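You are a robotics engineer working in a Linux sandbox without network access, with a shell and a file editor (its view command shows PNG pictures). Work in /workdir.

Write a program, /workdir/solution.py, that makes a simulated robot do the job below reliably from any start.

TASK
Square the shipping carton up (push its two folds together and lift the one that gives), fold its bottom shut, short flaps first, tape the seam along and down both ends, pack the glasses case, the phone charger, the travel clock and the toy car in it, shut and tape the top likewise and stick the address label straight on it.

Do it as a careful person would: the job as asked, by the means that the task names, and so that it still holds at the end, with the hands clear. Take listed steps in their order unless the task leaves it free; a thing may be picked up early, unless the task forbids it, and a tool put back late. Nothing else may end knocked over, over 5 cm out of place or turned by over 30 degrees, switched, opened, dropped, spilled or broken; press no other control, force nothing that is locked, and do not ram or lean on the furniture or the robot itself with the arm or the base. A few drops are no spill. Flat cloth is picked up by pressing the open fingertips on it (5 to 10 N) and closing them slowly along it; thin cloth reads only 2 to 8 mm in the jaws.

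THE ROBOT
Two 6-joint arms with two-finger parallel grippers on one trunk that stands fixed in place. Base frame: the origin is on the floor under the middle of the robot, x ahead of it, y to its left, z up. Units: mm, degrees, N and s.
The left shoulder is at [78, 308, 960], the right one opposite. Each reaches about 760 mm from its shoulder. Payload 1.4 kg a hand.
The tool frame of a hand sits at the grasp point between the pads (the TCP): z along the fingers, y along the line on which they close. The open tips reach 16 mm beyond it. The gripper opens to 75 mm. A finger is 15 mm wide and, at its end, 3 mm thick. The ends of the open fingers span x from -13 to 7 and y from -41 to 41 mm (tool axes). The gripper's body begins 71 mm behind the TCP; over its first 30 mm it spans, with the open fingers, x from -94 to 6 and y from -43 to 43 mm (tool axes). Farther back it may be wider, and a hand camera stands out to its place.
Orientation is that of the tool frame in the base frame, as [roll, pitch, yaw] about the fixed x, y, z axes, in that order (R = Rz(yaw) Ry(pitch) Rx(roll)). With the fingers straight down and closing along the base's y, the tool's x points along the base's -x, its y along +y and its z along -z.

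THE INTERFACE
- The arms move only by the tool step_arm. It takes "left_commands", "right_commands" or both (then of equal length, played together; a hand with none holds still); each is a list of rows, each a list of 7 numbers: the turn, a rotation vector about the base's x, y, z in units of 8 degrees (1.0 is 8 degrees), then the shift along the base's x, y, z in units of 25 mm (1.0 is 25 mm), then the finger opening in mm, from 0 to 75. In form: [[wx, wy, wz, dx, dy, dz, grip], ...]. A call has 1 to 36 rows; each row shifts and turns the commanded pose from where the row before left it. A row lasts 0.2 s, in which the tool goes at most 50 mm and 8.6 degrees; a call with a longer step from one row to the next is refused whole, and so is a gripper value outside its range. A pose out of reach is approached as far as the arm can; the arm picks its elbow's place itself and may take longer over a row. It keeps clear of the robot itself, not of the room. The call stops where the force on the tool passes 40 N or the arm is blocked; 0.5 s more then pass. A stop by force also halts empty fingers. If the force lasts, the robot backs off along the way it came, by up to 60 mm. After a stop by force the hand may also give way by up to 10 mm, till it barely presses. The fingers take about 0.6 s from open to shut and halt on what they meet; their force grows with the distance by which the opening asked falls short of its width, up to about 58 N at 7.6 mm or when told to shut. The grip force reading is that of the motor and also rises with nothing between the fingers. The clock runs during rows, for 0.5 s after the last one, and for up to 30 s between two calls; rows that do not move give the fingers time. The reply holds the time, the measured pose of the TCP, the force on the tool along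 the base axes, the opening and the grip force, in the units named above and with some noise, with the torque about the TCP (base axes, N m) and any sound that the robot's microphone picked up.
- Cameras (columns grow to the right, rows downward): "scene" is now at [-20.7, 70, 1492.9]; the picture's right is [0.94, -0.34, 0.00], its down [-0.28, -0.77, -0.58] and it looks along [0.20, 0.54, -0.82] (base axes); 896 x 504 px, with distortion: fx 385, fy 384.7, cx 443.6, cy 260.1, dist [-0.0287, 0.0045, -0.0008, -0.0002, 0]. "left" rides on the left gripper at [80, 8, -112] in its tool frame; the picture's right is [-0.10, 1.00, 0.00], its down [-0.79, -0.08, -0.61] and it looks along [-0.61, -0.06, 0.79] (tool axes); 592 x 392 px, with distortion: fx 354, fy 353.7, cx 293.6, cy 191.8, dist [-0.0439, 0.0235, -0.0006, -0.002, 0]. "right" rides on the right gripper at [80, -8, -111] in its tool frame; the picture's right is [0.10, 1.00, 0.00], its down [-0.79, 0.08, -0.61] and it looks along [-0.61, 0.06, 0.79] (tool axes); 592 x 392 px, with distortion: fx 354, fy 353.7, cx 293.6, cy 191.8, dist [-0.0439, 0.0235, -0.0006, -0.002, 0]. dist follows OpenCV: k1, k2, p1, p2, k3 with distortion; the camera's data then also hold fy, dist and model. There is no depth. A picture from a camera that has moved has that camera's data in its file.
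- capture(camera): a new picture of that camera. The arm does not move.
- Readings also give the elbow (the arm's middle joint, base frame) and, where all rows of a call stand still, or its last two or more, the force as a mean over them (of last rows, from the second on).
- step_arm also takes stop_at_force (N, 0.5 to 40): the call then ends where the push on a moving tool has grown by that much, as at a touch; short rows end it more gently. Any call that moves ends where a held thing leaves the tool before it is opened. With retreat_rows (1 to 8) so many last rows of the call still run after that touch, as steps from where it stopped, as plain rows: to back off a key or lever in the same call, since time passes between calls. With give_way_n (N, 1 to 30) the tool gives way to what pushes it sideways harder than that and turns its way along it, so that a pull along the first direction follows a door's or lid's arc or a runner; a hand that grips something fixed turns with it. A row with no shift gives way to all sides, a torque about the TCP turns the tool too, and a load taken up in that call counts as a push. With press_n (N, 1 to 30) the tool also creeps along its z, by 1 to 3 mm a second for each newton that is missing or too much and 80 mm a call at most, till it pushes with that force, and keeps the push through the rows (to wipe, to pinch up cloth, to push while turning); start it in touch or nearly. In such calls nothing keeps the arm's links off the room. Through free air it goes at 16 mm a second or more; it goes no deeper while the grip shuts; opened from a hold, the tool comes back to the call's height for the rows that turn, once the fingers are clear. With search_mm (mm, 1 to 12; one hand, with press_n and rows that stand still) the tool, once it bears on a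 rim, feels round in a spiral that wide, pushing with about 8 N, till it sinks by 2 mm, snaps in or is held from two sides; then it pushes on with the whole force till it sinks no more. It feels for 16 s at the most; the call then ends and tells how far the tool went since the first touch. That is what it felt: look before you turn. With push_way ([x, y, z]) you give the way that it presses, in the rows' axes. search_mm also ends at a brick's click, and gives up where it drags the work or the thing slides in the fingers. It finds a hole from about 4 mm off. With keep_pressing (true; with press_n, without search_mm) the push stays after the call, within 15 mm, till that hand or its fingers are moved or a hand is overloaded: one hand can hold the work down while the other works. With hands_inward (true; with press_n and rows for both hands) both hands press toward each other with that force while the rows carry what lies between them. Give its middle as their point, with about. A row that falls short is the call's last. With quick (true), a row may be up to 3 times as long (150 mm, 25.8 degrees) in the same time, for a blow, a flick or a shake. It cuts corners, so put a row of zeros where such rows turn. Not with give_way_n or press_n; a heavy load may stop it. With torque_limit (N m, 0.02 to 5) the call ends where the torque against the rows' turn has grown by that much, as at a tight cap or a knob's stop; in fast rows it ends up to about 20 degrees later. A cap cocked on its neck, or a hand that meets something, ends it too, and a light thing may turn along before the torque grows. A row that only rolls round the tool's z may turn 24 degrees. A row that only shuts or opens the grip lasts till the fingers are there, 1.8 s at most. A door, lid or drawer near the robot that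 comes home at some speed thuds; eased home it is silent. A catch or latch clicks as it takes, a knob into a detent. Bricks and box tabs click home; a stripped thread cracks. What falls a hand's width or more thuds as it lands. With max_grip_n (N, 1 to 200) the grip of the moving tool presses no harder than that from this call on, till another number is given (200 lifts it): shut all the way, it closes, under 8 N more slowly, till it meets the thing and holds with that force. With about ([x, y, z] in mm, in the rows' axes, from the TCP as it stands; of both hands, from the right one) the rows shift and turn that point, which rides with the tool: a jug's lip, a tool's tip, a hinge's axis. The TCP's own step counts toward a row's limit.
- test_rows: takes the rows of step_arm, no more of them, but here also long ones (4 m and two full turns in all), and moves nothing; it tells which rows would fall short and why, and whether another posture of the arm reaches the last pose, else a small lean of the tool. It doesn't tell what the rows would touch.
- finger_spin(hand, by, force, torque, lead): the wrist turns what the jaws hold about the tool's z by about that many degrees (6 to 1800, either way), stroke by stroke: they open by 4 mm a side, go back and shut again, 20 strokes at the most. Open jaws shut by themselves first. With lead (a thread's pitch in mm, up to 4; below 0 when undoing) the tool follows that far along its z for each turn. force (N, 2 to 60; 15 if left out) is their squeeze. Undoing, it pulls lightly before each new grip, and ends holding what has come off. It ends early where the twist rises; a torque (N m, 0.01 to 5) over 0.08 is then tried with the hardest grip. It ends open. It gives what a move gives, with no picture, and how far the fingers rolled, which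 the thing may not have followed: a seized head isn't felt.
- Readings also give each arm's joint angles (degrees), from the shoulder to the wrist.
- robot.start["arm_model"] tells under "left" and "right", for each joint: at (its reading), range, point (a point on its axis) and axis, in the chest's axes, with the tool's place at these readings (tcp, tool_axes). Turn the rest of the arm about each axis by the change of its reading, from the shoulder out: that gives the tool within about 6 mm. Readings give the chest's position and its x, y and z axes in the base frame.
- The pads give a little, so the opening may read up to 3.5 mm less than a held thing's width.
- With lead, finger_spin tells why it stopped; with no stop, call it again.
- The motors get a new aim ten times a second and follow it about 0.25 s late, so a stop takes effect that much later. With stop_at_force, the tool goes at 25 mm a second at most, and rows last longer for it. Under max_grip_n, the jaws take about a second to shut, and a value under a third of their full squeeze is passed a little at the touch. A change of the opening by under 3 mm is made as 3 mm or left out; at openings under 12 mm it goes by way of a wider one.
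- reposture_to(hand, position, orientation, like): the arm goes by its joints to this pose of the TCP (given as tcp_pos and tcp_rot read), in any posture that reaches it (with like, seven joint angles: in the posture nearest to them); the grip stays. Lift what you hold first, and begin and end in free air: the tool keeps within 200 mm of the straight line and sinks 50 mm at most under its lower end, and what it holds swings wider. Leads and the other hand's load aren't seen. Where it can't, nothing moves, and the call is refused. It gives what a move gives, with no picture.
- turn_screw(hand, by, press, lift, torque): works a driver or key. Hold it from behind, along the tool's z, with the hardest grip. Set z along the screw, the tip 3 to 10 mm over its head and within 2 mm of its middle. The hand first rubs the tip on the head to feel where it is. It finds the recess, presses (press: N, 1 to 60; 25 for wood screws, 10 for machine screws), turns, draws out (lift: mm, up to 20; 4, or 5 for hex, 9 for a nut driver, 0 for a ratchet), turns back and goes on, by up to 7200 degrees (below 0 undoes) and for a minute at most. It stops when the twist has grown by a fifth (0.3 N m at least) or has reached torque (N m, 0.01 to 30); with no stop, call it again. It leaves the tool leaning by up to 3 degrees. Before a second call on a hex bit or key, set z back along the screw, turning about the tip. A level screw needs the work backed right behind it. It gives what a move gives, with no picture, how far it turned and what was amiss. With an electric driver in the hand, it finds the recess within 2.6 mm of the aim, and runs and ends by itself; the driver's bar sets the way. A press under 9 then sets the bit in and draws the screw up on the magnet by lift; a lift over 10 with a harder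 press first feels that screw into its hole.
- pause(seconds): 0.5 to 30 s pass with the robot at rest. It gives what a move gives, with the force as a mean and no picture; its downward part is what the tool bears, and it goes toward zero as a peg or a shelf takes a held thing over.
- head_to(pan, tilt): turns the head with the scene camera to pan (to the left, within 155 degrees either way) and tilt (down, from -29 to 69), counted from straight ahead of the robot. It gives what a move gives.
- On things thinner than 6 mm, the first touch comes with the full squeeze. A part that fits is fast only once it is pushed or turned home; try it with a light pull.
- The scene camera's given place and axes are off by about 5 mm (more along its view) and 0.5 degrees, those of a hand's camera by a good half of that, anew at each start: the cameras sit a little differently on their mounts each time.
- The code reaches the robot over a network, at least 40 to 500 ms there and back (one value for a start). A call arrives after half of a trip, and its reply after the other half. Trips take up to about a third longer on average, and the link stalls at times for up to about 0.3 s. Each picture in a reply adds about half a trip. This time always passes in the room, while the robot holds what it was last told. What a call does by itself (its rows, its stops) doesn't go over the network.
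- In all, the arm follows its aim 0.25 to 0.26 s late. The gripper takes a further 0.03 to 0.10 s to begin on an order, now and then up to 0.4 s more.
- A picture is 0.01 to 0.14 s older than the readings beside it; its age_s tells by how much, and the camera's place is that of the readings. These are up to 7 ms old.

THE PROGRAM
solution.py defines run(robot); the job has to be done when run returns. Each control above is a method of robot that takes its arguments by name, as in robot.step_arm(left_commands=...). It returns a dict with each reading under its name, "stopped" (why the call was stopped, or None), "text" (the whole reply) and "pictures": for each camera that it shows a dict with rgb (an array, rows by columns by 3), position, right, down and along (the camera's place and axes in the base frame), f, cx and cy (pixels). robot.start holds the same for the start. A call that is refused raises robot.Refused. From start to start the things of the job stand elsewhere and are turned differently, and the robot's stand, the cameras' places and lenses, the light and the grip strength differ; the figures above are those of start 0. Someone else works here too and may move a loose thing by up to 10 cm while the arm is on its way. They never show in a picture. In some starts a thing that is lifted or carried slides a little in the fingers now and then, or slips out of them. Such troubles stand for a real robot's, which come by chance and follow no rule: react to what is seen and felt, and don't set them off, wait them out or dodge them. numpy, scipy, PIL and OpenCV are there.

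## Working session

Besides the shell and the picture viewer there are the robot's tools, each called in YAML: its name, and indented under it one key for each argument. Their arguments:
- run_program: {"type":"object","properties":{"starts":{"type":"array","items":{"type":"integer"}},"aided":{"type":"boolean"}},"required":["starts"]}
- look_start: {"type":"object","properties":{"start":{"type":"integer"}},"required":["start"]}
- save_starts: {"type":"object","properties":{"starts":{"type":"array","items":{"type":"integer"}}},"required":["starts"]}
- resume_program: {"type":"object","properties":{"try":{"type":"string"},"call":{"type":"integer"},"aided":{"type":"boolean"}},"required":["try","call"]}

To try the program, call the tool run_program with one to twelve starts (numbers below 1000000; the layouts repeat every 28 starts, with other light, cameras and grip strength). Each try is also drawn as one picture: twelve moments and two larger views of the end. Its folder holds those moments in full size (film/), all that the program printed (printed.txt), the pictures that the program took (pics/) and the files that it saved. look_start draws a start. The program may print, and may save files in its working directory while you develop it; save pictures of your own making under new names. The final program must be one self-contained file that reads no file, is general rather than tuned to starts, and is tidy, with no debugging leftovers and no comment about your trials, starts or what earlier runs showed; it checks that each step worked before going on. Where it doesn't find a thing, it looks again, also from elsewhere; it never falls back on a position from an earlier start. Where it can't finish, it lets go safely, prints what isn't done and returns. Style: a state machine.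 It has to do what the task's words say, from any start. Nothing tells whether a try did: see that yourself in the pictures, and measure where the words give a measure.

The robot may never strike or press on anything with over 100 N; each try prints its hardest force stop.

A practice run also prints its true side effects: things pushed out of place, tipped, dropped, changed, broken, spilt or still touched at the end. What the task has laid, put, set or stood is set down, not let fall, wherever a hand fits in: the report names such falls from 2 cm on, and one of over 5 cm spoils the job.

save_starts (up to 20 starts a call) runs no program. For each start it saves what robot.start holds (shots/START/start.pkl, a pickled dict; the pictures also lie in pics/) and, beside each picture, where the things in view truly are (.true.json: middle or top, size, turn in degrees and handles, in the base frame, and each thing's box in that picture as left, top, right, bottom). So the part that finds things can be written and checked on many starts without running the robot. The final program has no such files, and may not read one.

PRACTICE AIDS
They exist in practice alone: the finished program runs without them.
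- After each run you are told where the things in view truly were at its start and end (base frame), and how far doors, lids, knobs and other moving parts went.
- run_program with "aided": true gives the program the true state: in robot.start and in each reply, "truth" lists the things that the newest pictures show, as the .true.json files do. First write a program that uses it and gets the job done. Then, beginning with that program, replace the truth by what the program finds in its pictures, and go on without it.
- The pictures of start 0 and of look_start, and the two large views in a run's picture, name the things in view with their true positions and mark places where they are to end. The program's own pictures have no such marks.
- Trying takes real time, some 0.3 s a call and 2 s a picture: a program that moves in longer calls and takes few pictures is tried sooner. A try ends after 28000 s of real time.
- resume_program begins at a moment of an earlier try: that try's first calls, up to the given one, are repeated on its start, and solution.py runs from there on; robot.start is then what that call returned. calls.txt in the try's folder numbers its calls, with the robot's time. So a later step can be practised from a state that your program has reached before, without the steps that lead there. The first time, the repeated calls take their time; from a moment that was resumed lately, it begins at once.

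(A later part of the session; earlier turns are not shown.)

```bash
cd /workdir && wc -l src/*.py dev/*.py
```

```text
   176 src/a_maths.py
   369 src/b_arms.py
    84 src/c_plan.py
   264 src/d_sight.py
   223 src/e_things.py
   242 src/f_moves.py
   229 src/g_job.py
     5 src/z_run.py
    55 dev/all.py
     9 dev/build.py
    21 dev/cam.py
    12 dev/crop.py
    26 dev/e18.py
    34 dev/e22.py
    19 dev/e23.py
    15 dev/e31.py
    15 dev/e33.py
    17 dev/e36.py
    26 dev/e39.py
    20 dev/e40.py
    18 dev/e42.py
    27 dev/e48.py
    29 dev/ed.py
    12 dev/film.py
    23 dev/gunlib.py
    76 dev/hooks.py
    21 dev/k1.py
    32 dev/k10.py
    19 dev/k2.py
    12 dev/k3.py
    14 dev/k4.py
    17 dev/k5.py
    37 dev/k6.py
    29 dev/k7.py
    30 dev/k8.py
    30 dev/k9.py
   116 dev/kin.py
    27 dev/mock.py
    11 dev/mock_eyes.py
    14 dev/mont.py
   169 dev/motion.py
     5 dev/p1.py
     9 dev/p2.py
    12 dev/p3.py
     5 dev/p4.py
    12 dev/p5.py
    14 dev/plane.py
    42 dev/shape.py
    58 dev/surv.py
    38 dev/surv2.py
    46 dev/surv3.py
    14 dev/surv4.py
    13 dev/t1.py
    12 dev/t2.py
    10 dev/t3.py
    11 dev/v1.py
    14 dev/v2.py
    16 dev/vk.py
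    16 dev/x1.py
     7 dev/x_data.py
   122 dev/xlib.py
    48 dev/ylib.py
  3148 total
```

```bash
cd /workdir && cat src/f_moves.py
```

```text
# ---------------------------------------------------------------- how the hands may do each step
# Each function here gives, for one or both hands, the ways among which the planner chooses.

SQUEEZE = 11.0                                   # with which the hands carry the carton between them
# The stages of a way along which the carton is taken: the share of the way, and the lift.
STAGES = (0, 0), (0, 10), (0.25, 10), (0.5, 10), (0.75, 10), (1, 10), (1, 0)
# The leading fingertip's way in creasing a short flap: inside the hinge, below it, and the jaws' opening.
DEEP_CREASE = (42, 25, 60), (32, 42, 40), (27, 44, 30)
SHALLOW_CREASE = (44, 18, 66), (42, 28, 58), (40, 33, 52)
# The push that a long flap takes at each angle, and with which the opposite wall is backed meanwhile.
LONG_FOLD = (0, 2), (12, 5), (23, 6), (34, 7), (46, 7), (60, 7), (75, 7), (90, 8)
BACKING = [0.9 * force * cos(angle) for angle, force in LONG_FOLD]


def dragging(carton, goal):
    """Both hands press on the flat carton and slide it."""
    def path(side, apart, across, lean, toward, roll):
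        R = axes(leaning(heading(toward), lean), heading(toward + roll))
        spot = X * -side * apart + Y * across + Z * 11
        begin, end = (at.centre + times(at.R, spot) for at in (carton, goal))
        pull = 3 * (end - begin) / (norm(end - begin)[..., None] + 10)
        return [Aim(point, rot(Z, at.yaw - carton.yaw) @ R, TIP, push, 0)
                for at, point, push in ((carton, begin + Z * 35, NONE), (carton, begin, Z * -6), (goal, end, pull - Z * 6),
                                        (goal, end, Z * -2), (goal, end + Z * 35, NONE))]

    return {hand: Ways(partial(path, SIDE[hand]), (80, 120, 150), (-35, 0, 35), (0, 0, 40), (-70, 0, 70),
                       (90, 180, 270)) for hand in HANDS}


def pin(carton, lean, depth, aside):
    """Shut fingertips on the strip of the flat carton's lower layer that shows in front of the short flap."""
    u, v, _ = carton.R.T
    point = carton.flap(3).point(0, FLAP - depth, -BOARD / 2, 15)
    return Aim(point, axes(leaning(v, lean) + u * sin(aside), -u), TIP, grip=0)


def on_fold(carton, corner, lean, aside):
    """An open hand's lower fingertip behind the right fold, when the walls have opened so far."""
    u, v, _ = carton.R.T
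    foot = carton.point((LENGTH - WIDTH * cos(carton.corner)) / 2, -28, 2)
    out = (WIDTH - 3) * cos(corner) + max(0, corner - 60) * 0.25
    up = WIDTH * sin(corner) - min(corner / 4, 13)
    return Aim(foot + u * out + Z * up, axes(leaning(-u, lean) + v * sin(aside), -v), TIP - Y * 38, grip=75)


def squaring(carton):
    """The left hand holds the lower layer down, the right pushes its fold toward the other and lifts it."""
    u, v, _ = carton.R.T

    def opened(corner):
        return replace(carton, corner=corner).moved(u * WIDTH / 2 * (cos(corner) - cos(carton.corner))).blocks

    def left(lean, aside):
        return [pin(carton, 28, -20, aside), pin(carton, 28, 5, aside).by(near=opened(22)), pin(carton, lean, -20, aside),
                *(pin(carton, lean, lean / 4, aside).by(near=opened(corner)) for corner in (50, 90, 135))]

    def right(*lean):
        return [on_fold(carton, 0, *lean).by(u * 20), on_fold(carton, 22, *lean), on_fold(carton, 0, *lean),
                *(on_fold(carton, corner, *lean) for corner in (50, 90, 150))]

    return {'left': Ways(left, (32, 46, 55), (-5, 0, 35)), 'right': Ways(right, (18, 25, 40), (-10, 0, 40))}


def carrying(carton, goal, left, from_above):
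    """The jaws stand astride two edges, and the outer pads hold the stiff carton by two opposite walls."""
    def path(side, inward, pitch, face):
        def hold(share, lift, off=0.0):
            held = carton.on_way(goal, share, lift)
            wall, away = held.flap(side), -held.flap(left).along
            away, down, half = (-wall.up, -away, LONG_HINGE) if from_above else (away, -wall.up, wall.length / 2 + SLOT)
            ahead = away * cos(pitch) + down * sin(pitch)
            R = axes(ahead * cos(inward) + wall.inward * sin(inward), cross(ahead, wall.inward) * np.sign(face))
            depth = np.clip(75 * sin(inward) * cos(pitch) - 14, 20, 42)
            middle = (wall.hinge + held.flap(side, -1).hinge) / 2
            return Aim(middle - wall.inward * (BOARD / 2 + off) + away * (depth - half), R, TIP + Y * 37.5 * np.sign(face),
                       wall.inward * (0 if off else SQUEEZE), 75, held.blocks)

        return [hold(0, 0, 30), hold(0, 0, 3), *(hold(*stage) for stage in STAGES), hold(1, 0, 3), hold(1, 0, 25)]

    return {hand: Ways(partial(path, side), (28, 45, 65), (-45, 0, 45), (-1, 0.01, 1))
            for hand, side in zip(HANDS, (left, (left + 2) % 4))}


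def means_of_moving(carton, goal):
    """The holds by which the carton can be taken to a goal."""
    if carton.lying and goal.lying and not carton.slack:
        return [dragging(carton, goal)]
    if carton.lying:
        return [pinching(carton, goal, **{hand: 1}) for hand in HANDS]
    if goal.lying:
        return [carrying(carton, goal, 2, False)]
    lefts = [side for side in range(4) if carton.flap(side).inward[1] + goal.flap(side).inward[1] < -0.6]
    pinches = [pinching(carton, goal, left=left, right=(left + 2) % 4)
               for left in lefts if max(carton.upper[left % 2::2]) < 15]
    return pinches + [carrying(carton, goal, left, above) for left in lefts for above in (False, True) if not carton.slack]


def tipping(carton):
    return means_of_moving(carton, carton.tipped())


def pinching(carton, goal, **sides):
    """Each hand pinches the open flap on a side; so they take the carton to its goal."""
    def path(side, along, slant, face, first_bend, last_bend):
        def hold(share, lift, grip=0, back=0.0):
            held = carton.on_way(goal, share, lift)
            flap, bend = held.flap(side), carton.upper[side] + first_bend + (last_bend - first_bend) * share
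            R = axes(flap.along * sin(slant) - flap.radial(bend) * cos(slant), flap.along * np.sign(face))
            return Aim(flap.point(bend, 58 + back, 0, along), R, grip=grip, near=held.blocks if grip else Blocks())

        return [hold(0, 0, 56, 45), hold(0, 0, 56), hold(0, 0), *(hold(*stage) for stage in STAGES),
                hold(1, 0, 40), hold(1, 0, 40, 42)]

    spread, bend = (45, 14) if carton.lying else (85, 5) if 1 in sides.values() else (30, 5)
    return {hand: Ways(partial(path, side), (-spread, 0, spread), (-55, 0, 55), (-1, 0.01, 1), *[(-bend, 0, bend)] * 2)
            for hand, side in sides.items()}


def with_flaps(carton, **angles):
    """The carton with its upper flaps at these angles: short and long, or far and near for one long flap."""
    names = (('short',), ('far', 'long'), ('short',), ('near', 'long'))
    return replace(carton, upper=tuple(next((angles[name] for name in own if name in angles), old)
                                       for own, old in zip(names, carton.upper)))


def leading_tip(flap, into, across, face, near, point, push=NONE, grip=75):
    """An aim for the inner fingertip of a hand that leans into the carton over a flap's hinge, and closes across it."""
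    closing = flap.radial(90 - into)
    z = times(rot(closing, across), flap.radial(180 - into))
    return Aim(point, axes(z, cross(closing * np.sign(face), z)), TIP + Y * np.sign(face) * grip / 2, push, grip, near)


def folding_short(carton, shallow=None):
    """An open hand's leading finger folds a short flap in; astride the wall, the jaws then crease it beyond flat."""
    near = with_flaps(carton, short=170).blocks

    def path(side, *stance):
        flap = carton.flap(side)
        tip = partial(leading_tip, flap, *stance, near)
        crease = SHALLOW_CREASE if side == shallow else DEEP_CREASE
        return [tip(flap.point(0, 61, 28)),
                *(tip(flap.point(angle, 61 - angle / 9, 4), flap.normal(angle) * -min(2 + angle / 6, 5))
                  for angle in range(0, 91, 15)),
                *(tip(flap.point(90, inside, -below), Z * -4, grip) for inside, below, grip in crease),
                tip(flap.point(90, 42, -25), grip=64), tip(flap.point(90, 45, 30)), tip(flap.point(90, -30, 45))]

    return {hand: Ways(partial(path, side), (0, 12, 22), (-50, 0, 50), (-1, 0.01, 1))
            for hand, side in zip(HANDS, (2, 0))}


def folding_long(carton):
    """Each hand in turn folds a long flap, while the other backs the opposite wall.

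    Where the short flap at its end has sprung up, the right hand stands astride the wall and holds that down too.
    """
    sprung = carton.upper[0] < 80
    along = 50.0 * sprung
    shut = with_flaps(carton, short=95, long=90).blocks

    def stages(side, into, across, roll):
        flap = carton.flap(side)
        R = axes(leaning(flap.inward, into) + flap.along * np.tan(np.radians(across)), heading(roll))

        def tip(angle, radius, off, force=0.0):
            return Aim(flap.point(angle, radius, off) + carton.R[:, 0] * along, R, TIP, flap.normal(angle) * -force, 0,
                       shut + Blocks(flap.block(angle)))

        fold = [tip(0, 62, 24), *(tip(angle, 62, 5, force) for angle, force in LONG_FOLD), tip(60, 60, 8), tip(30, 55, 15)]
        back = [tip(0, -12, 24), *(tip(0, -12, 5, 0.8 * force * cos(angle)) for angle, force in LONG_FOLD)]
        return fold, back + back[:1] * 2

    def left(*stance):
        fold, back = stages(1, *stance)
        return fold[:1] + fold + back[:1] + back

    def right(into, across, roll, aside, face):
        fold, back = stages(3, into, across, roll)
        if not sprung:
            return back[:1] + back + fold[:1] + fold
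        flap = carton.flap(3)
        tip = partial(leading_tip, flap, 6, aside, face, shut + Blocks(flap.block(0)), grip=36)
        above, on = tip(flap.point(90, 20, 92, along + 5)), tip(flap.point(90, 24, 0, along + 5))
        stand = [on.by(flap.inward * 9 + Z * -3, push=aim.push - Z * 3) for aim in back[1:-2]]
        return [above, on, *stand, on, above, above.by(flap.inward * -50), *fold]

    stance = (10, 28, 50), (-45, 0, 45), (0, 180, 360)
    return {'left': Ways(left, *stance), 'right': Ways(right, *stance, (-30, 0, 30), (-1, 0.01, 1))}


# The tape gun in the left hand, whose fingers slant along the handle toward the roller.
GUN_HOLD, GUN_AXES = vec(-55, -17, 29), axes(leaning(X, 42), -X)
GUN_BALLS = np.array([(*vec(35, 8, 29) + 30 * heading(angle), 30) for angle in range(0, 360, 60)]
                     + [(x, y, z, 13) for x, y in ((143, -52), (125, -30), (105, -5)) for z in (13, 45)]
                     + [(x, -17, 29, 17) for x in range(-140, -20, 25)]
                     + [(x, -34 - x / 10, 3, 5) for x in range(-30, 120, 36)], float)
GUN = Load(5.4, (vec(25, -2, 29) - GUN_HOLD) @ GUN_AXES, carried(GUN_BALLS, -GUN_HOLD @ GUN_AXES, GUN_AXES.T))
ROLLER = (vec(143, -52, 29) - GUN_HOLD) @ GUN_AXES
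# The roller's way: along the seam and above it, the handle's lean ahead, and the push ahead and down.
# On the end wall the gun is tilted back till its blade cuts.
STROKE = ((-70, 12, 54, 2, 8), (-106, 12, 56, 1, 5), (-123, 8, 56, -1, 1), (-127, -8, 56, -3, 0), (-126, -50, 56, -5, 0),
          (-126, -50, 45, -7, 0), (-130, -50, 32, -7, 0), (-145, -46, 38, 0, 0), (-145, 20, 42, 0, 0))


def on_seam(carton, along, up):
    return carton.frame[0] + carton.R[:, 0] * along + Z * (LONG_HINGE + BOARD / 2 + up)


def fetching(gun):
    """The left hand comes down on the handle of the lying gun."""
    def path(ahead, rise):
        grasp = Aim(gun.point(*GUN_HOLD), gun.R @ GUN_AXES, grip=60)
        return [grasp.by(gun.R[:, 0] * ahead + Z * rise), grasp]

    return {'left': Ways(path, (-20, 0, 60), (45, 60, 70))}


def rolling(carton, along, up, lean, forward, down):
    """The gun with its roller at a place by the seam, on its way toward the robot."""
    ahead, across = -carton.R[:, 0], -carton.R[:, 1]
    return Aim(on_seam(carton, along, up), axes(across, leaning(-ahead, lean)) @ GUN_AXES, ROLLER,
               ahead * forward - Z * down, 0)


def taping(carton, begin=15):
    """The right hand holds the near flap down; the roller shuts the far one and lays tape to the near end and down it."""
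    shut = with_flaps(carton, short=90, long=90)
    far, near = shut.flap(1), shut.flap(3)

    def gun(lean):
        landing = [rolling(shut, begin, up, lean, 0, down).by(far.point(angle, FLAP) - far.point(90, FLAP))
                   for angle, up, down in ((45, 35, 0), (45, 15, 0), (60, 12, 4), (75, 12, 6), (90, 12, 11))]
        return landing[:1] * 4 + landing + [rolling(shut, *stage) for stage in STROKE + STROKE[-1:]]

    def holder(along, lean, toward, roll):
        R = axes(leaning(heading(carton.yaw + toward), lean), heading(roll))
        aims = [Aim(near.point(angle, 45, off, along), R, TIP, near.normal(angle) * -force, 0,
                    shut.blocks + Blocks(near.block(angle), far.block(45)))
                for angle, off, force in ((45, 25, 0), (48, 5, 1), (62, 5, 3), (76, 5, 6), (90, 3, 14), (90, 25, 0))]
        return aims[:-1] + aims[-2:-1] * (4 + len(STROKE)) + aims[-1:]

    return {'left': Ways(gun, (40, 48, 58), load=GUN),
            'right': Ways(holder, (0, 60, 92), (0, 10, 55), (30, 90, 200), (90, 200, 330))}
```

```bash
cd /workdir && cat src/g_job.py src/z_run.py
```

```text
# ---------------------------------------------------------------- the job

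CAMERA_AT = vec(80, 0, -112)                     # in the tool's axes
CLEAR_SIGHT = unit(vec(-0.38, 0, 0.92))          # where a hand camera looks past the fingers


class Job:
    """The state machine. Each state looks, acts, checks what came of it and returns the next state."""

    def __init__(self, robot):
        self.robot = robot
        self.body = Body(robot)
        self.eyes = Eyes(robot, self.body)
        self.things = {}

    def obstacles(self, *spared):
        return sum((thing.bulk for name, thing in self.things.items() if name not in spared), TRUNK)

    def plan(self, ways, *spared):
        chosen = plan(self.body, self.obstacles('carton', *spared), ways)
        if least(chosen) < SCANT:
            raise Setback('the hands have no room')
        return chosen

    def best_spot(self, carton, ways_at, margin, *spared):
        """Where the carton leaves the hands most room for a step; it stays where it is if that will do."""
        table, obstacles = self.things['table'], self.obstacles('carton', *spared)
        rng = np.random.default_rng(0)
        outline = replace(carton, centre=NONE, yaw=0).blocks.balls(40)

        def merit(spot, to_beat):
            balls = carried(outline, spot.centre, spot.R)
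            on_top = ((balls[:, :3] - table.centre) @ table.R[:, 1]).min() + SHAPES['table'].half[0, 1] + 45
            room = min(obstacles.gaps(balls).min() - margin, on_top, AMPLE)
            effort = norm(spot.centre - carton.centre) / 60 + abs(spot.yaw - carton.yaw) / 25 + 4 * (spot is not carton)
            if room - effort > max(to_beat, -10):
                return min(room, least(plan(self.body, obstacles, ways_at(spot), (1, 0.3)), 'merit')) - effort
            return -1e3

        best = (merit(carton, -1e3), carton)
        for spread in [None] * 400 + list(np.geomspace(40, 6, 40)):
            if spread:
                spot = best[1].moved(vec(*rng.normal(0, spread, 2), 0), rng.normal(0, spread / 3))
            else:
                spot = replace(carton, centre=on_table(rng.uniform((340, -200), (600, 280))), yaw=rng.uniform(-140, 0))
            best = max(best, (merit(spot, best[0]), spot), key=lambda pair: pair[0])
        return best[1]

    def approach(self, **aims):
        for hand, aim in aims.items():
            self.body.arms[hand].grip = aim.grip
        self.body.travel(self.obstacles(), **aims)
        self.body.settle(*aims, tolerance=2)

    def begin(self, ways):
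        """Plan a step and bring the hands to its beginning; tell the rest of their paths."""
        paths = {hand: choice.aims for hand, choice in self.plan(ways).items()}
        self.approach(**{hand: path[0] for hand, path in paths.items()})
        return {hand: path[1:] for hand, path in paths.items()}

    def perform(self, ways):
        self.body.go(step=8, turn=4, **self.begin(ways))

    def find_carton(self, expected=None):
        """Look at the carton: first where it should be, then ever more widely and in other attitudes."""
        before = self.things['carton']
        self.things['carton'] = expected = expected or before
        self.park()
        view = self.eyes.view()
        for guesses, radius, turn in (([expected], 36, 12), ([expected, before], 100, 42), ([expected, before], 200, 90)):
            carton, share = max((match_carton(view, guess, radius, turn) for guess in guesses), key=lambda fit: fit[1])
            if share > 0.62:
                self.things['carton'] = carton
                return carton
        raise Setback('the carton is not to be seen')

    def shift_carton(self, goal):
        carton = self.things['carton']
        for share in (1, 0.6, 0.3):
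            part = carton.moved((goal.centre - carton.centre) * share, (goal.yaw - carton.yaw) * share)
            ways = means_of_moving(carton, replace(part, corner=goal.corner))
            if least(plan(self.body, self.obstacles('carton'), ways)) >= SCANT:
                self.perform(ways)
                return self.find_carton(replace(part, corner=goal.corner))
        return carton

    def make_room(self, ways_at, *spared, margin=0.0):
        """Shift the carton, if need be, to where the hands have room for a step; tell where it is then."""
        carton = self.things['carton']
        for enough in (11, 10, 8, SCANT):
            if least(plan(self.body, self.obstacles('carton', *spared), ways_at(carton))) >= enough and \
                    self.obstacles('carton', *spared).gaps(carton.blocks.balls()).min() >= enough + margin - 8:
                break
            goal = self.best_spot(carton, ways_at, margin, *spared)
            if goal is carton or self.shift_carton(goal) is carton:
                break
            carton = self.things['carton']
        return carton

    def park(self, *hands, posture=PARKED):
        self.body.travel(self.obstacles(), **{hand: self.body.arms[hand].posture(posture) for hand in hands or HANDS})

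    def viewpoints(self, hand, target, distances, tilt):
        """Free postures in which a hand's camera looks at a point."""
        arm, rng, postures = self.body.arms[hand], np.random.default_rng(0), []
        for _ in range(500):
            R = rot(heading(rng.uniform(0, 360)), rng.uniform(0, tilt)) @ axes(-Z, heading(rng.uniform(0, 360)))
            R = R @ axes(CLEAR_SIGHT, X).T
            postures.append(arm.joints(Aim(target, R, CAMERA_AT + CLEAR_SIGHT * rng.uniform(*distances))))
        postures = np.array(postures)
        free = self.body.clearance(self.obstacles(), **{hand: postures}).min(axis=1) > 40
        return postures[free & (joint_room(postures) > 8)]

    def look_round(self):
        self.robot.head_to(pan=self.robot.start['head pan, tilt'][0], tilt=52)
        self.park()
        view = self.eyes.view()
        self.things = {name: thing for name, (score, thing) in survey(view).items()}
        return self.calibrate

    def calibrate(self):
        carton, shots = self.things['carton'], [('scene', self.eyes.raw('scene'))]
        for hand in HANDS:
            postures, chosen = self.viewpoints(hand, carton.centre, (250, 370), 45), []
            for _ in range(10):
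                unlike = [norm((postures - q) * (1, 1, 1, 1, 1.5, 0.6)) for q in chosen or [postures.mean(axis=0)]]
                chosen.append(postures[np.min(unlike, axis=0).argmax()])
            for q in sorted(chosen, key=lambda q: q[5]):
                self.body.travel(self.obstacles(), **{hand: self.body.arms[hand].posture(q)})
                shots.append((hand, self.eyes.raw(hand)))
            self.park(hand)
        self.things['carton'], shares = self.eyes.calibrate(shots, carton)
        view = self.eyes.view()
        for name in self.things.keys() - {'carton'}:
            thing = self.things[name]
            self.things[name] = search(view, thing, CUES[name](view), [thing.centre], 30, thing.yaw + vec(-2, 0, 2), 3)[1]
        return self.square_up

    def square_up(self):
        carton, body = self.make_room(squaring), self.body
        chosen = self.plan(squaring(carton))
        (lean, aside), stance = chosen['left'].numbers, chosen['right'].numbers
        u, v, _ = carton.R.T

        def hold_down(lean, depth):
            before = pin(carton, lean, -14, aside)
            body.reach(left=before.by(Z * 12))
            level = body.feel(-Z, left=before.by(-Z * BOARD))['left'] + Z * 3.3
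            body.reach(left=before.by(level), tolerance=0.9)
            body.reach(left=pin(carton, lean, depth, aside).by(level), step=5, tolerance=0.9)
            body.go(left=body.left.aim.by(-Z * 3, push=v * 2 - Z * 13))

        def swing(corners, force):
            body.go(step=7, right=[on_fold(carton, corner, *stance).by(level, push=force * (Z * cos(corner) / 4 - u))
                                   for corner in corners])

        beside = on_fold(carton, 0, *stance).by(u * 18)
        self.approach(left=pin(carton, 28, -20, aside).by(Z * 35), right=beside.by(Z * 35))
        level = body.feel(-Z, right=beside.by(-Z * 2))['right'] + Z
        body.reach(right=beside.by(level))
        if carton.corner < 5:
            hold_down(28, 5)
            swing((0, 5, 15, 22), 4)
            swing((12, 5, 0), 1)
            body.go(right=beside.by(level))
            body.go(left=body.left.aim.by(Z * 5 - v * 5, push=NONE))
        hold_down(lean, lean / 4 + 2)
        swing((0, 5, 15, 30), 4)
        swing(range(45, 91, 15), 2.5)
        swing(range(105, 151, 15), 2.5)
        body.go(right=[on_fold(carton, corner, *stance).by(u * (150 - corner) * 0.4) for corner in range(150, 70, -15)], step=6)
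        body.go(left=[body.left.aim.by(Z * 8, push=NONE), pin(carton, 28, -30, aside).by(Z * 25)], step=8)
        self.find_carton(replace(carton, corner=85).moved(-u * WIDTH / 2 * cos(carton.corner)))
        return self.tip_over

    def tip_over(self):
        carton = self.make_room(tipping)
        self.perform(tipping(carton))
        carton = self.find_carton(replace(carton, corner=90).tipped())
        return self.tip_over if carton.lying else self.pack if any(carton.lower) else self.fold_short_flaps

    def fold_short_flaps(self):
        carton = self.things['carton']
        if abs(carton.corner - 90) > 3:
            self.shift_carton(self.best_spot(replace(carton, corner=90), folding_short, 0))
            return self.fold_short_flaps
        carton = self.make_room(folding_short)
        self.body.insist(**self.begin(folding_short(carton)))
        self.find_carton(with_flaps(replace(carton, corner=90), short=84))
        return self.fold_long_flaps

    def fold_long_flaps(self):
        carton = self.make_room(lambda spot: (taping(spot), folding_long(spot)))
        self.body.insist(**self.begin(folding_long(carton)))
        self.find_carton(with_flaps(carton, long=46))
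        return self.take_gun

    def take_gun(self):
        self.make_room(taping)
        body, gun = self.body, self.things['gun']
        above, grasp = self.plan(fetching(gun), 'gun')['left'].aims
        self.approach(left=above)
        body.reach(left=grasp, step=12)
        body.set_grip(left=0)
        if not 15 < body.left.width < 30:
            raise Setback('the hand has missed the tape gun')
        self.rest = self.things.pop('gun')
        body.left.load = GUN
        body.go(left=above.by(grip=0), step=8)
        return self.tape

    def tape(self):
        body = self.body
        paths = self.begin(taping(self.things['carton']))
        body.go(right=paths['right'][:4], step=6)
        body.reach(left=paths['left'][4], step=8)
        body.go(left=paths['left'][5:], right=paths['right'][5:], step=6, turn=3)
        return self.return_gun

    def return_gun(self):
        body = self.body
        self.park('right')
        above, grasp = self.plan(fetching(self.rest))['left'].aims
        self.approach(left=above.by(grip=0))
        body.go(left=grasp.by(grip=0), step=6)
        body.left.load = Load()
        self.things['gun'] = self.rest
        body.go(left=[grasp.by(grip=0)] * 3 + [grasp, above], step=10)
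        self.find_carton(with_flaps(self.things['carton'], short=90, long=90))
def run(robot):
    job = Job(robot)
    state = job.look_round
    while state:
        state = state()
```

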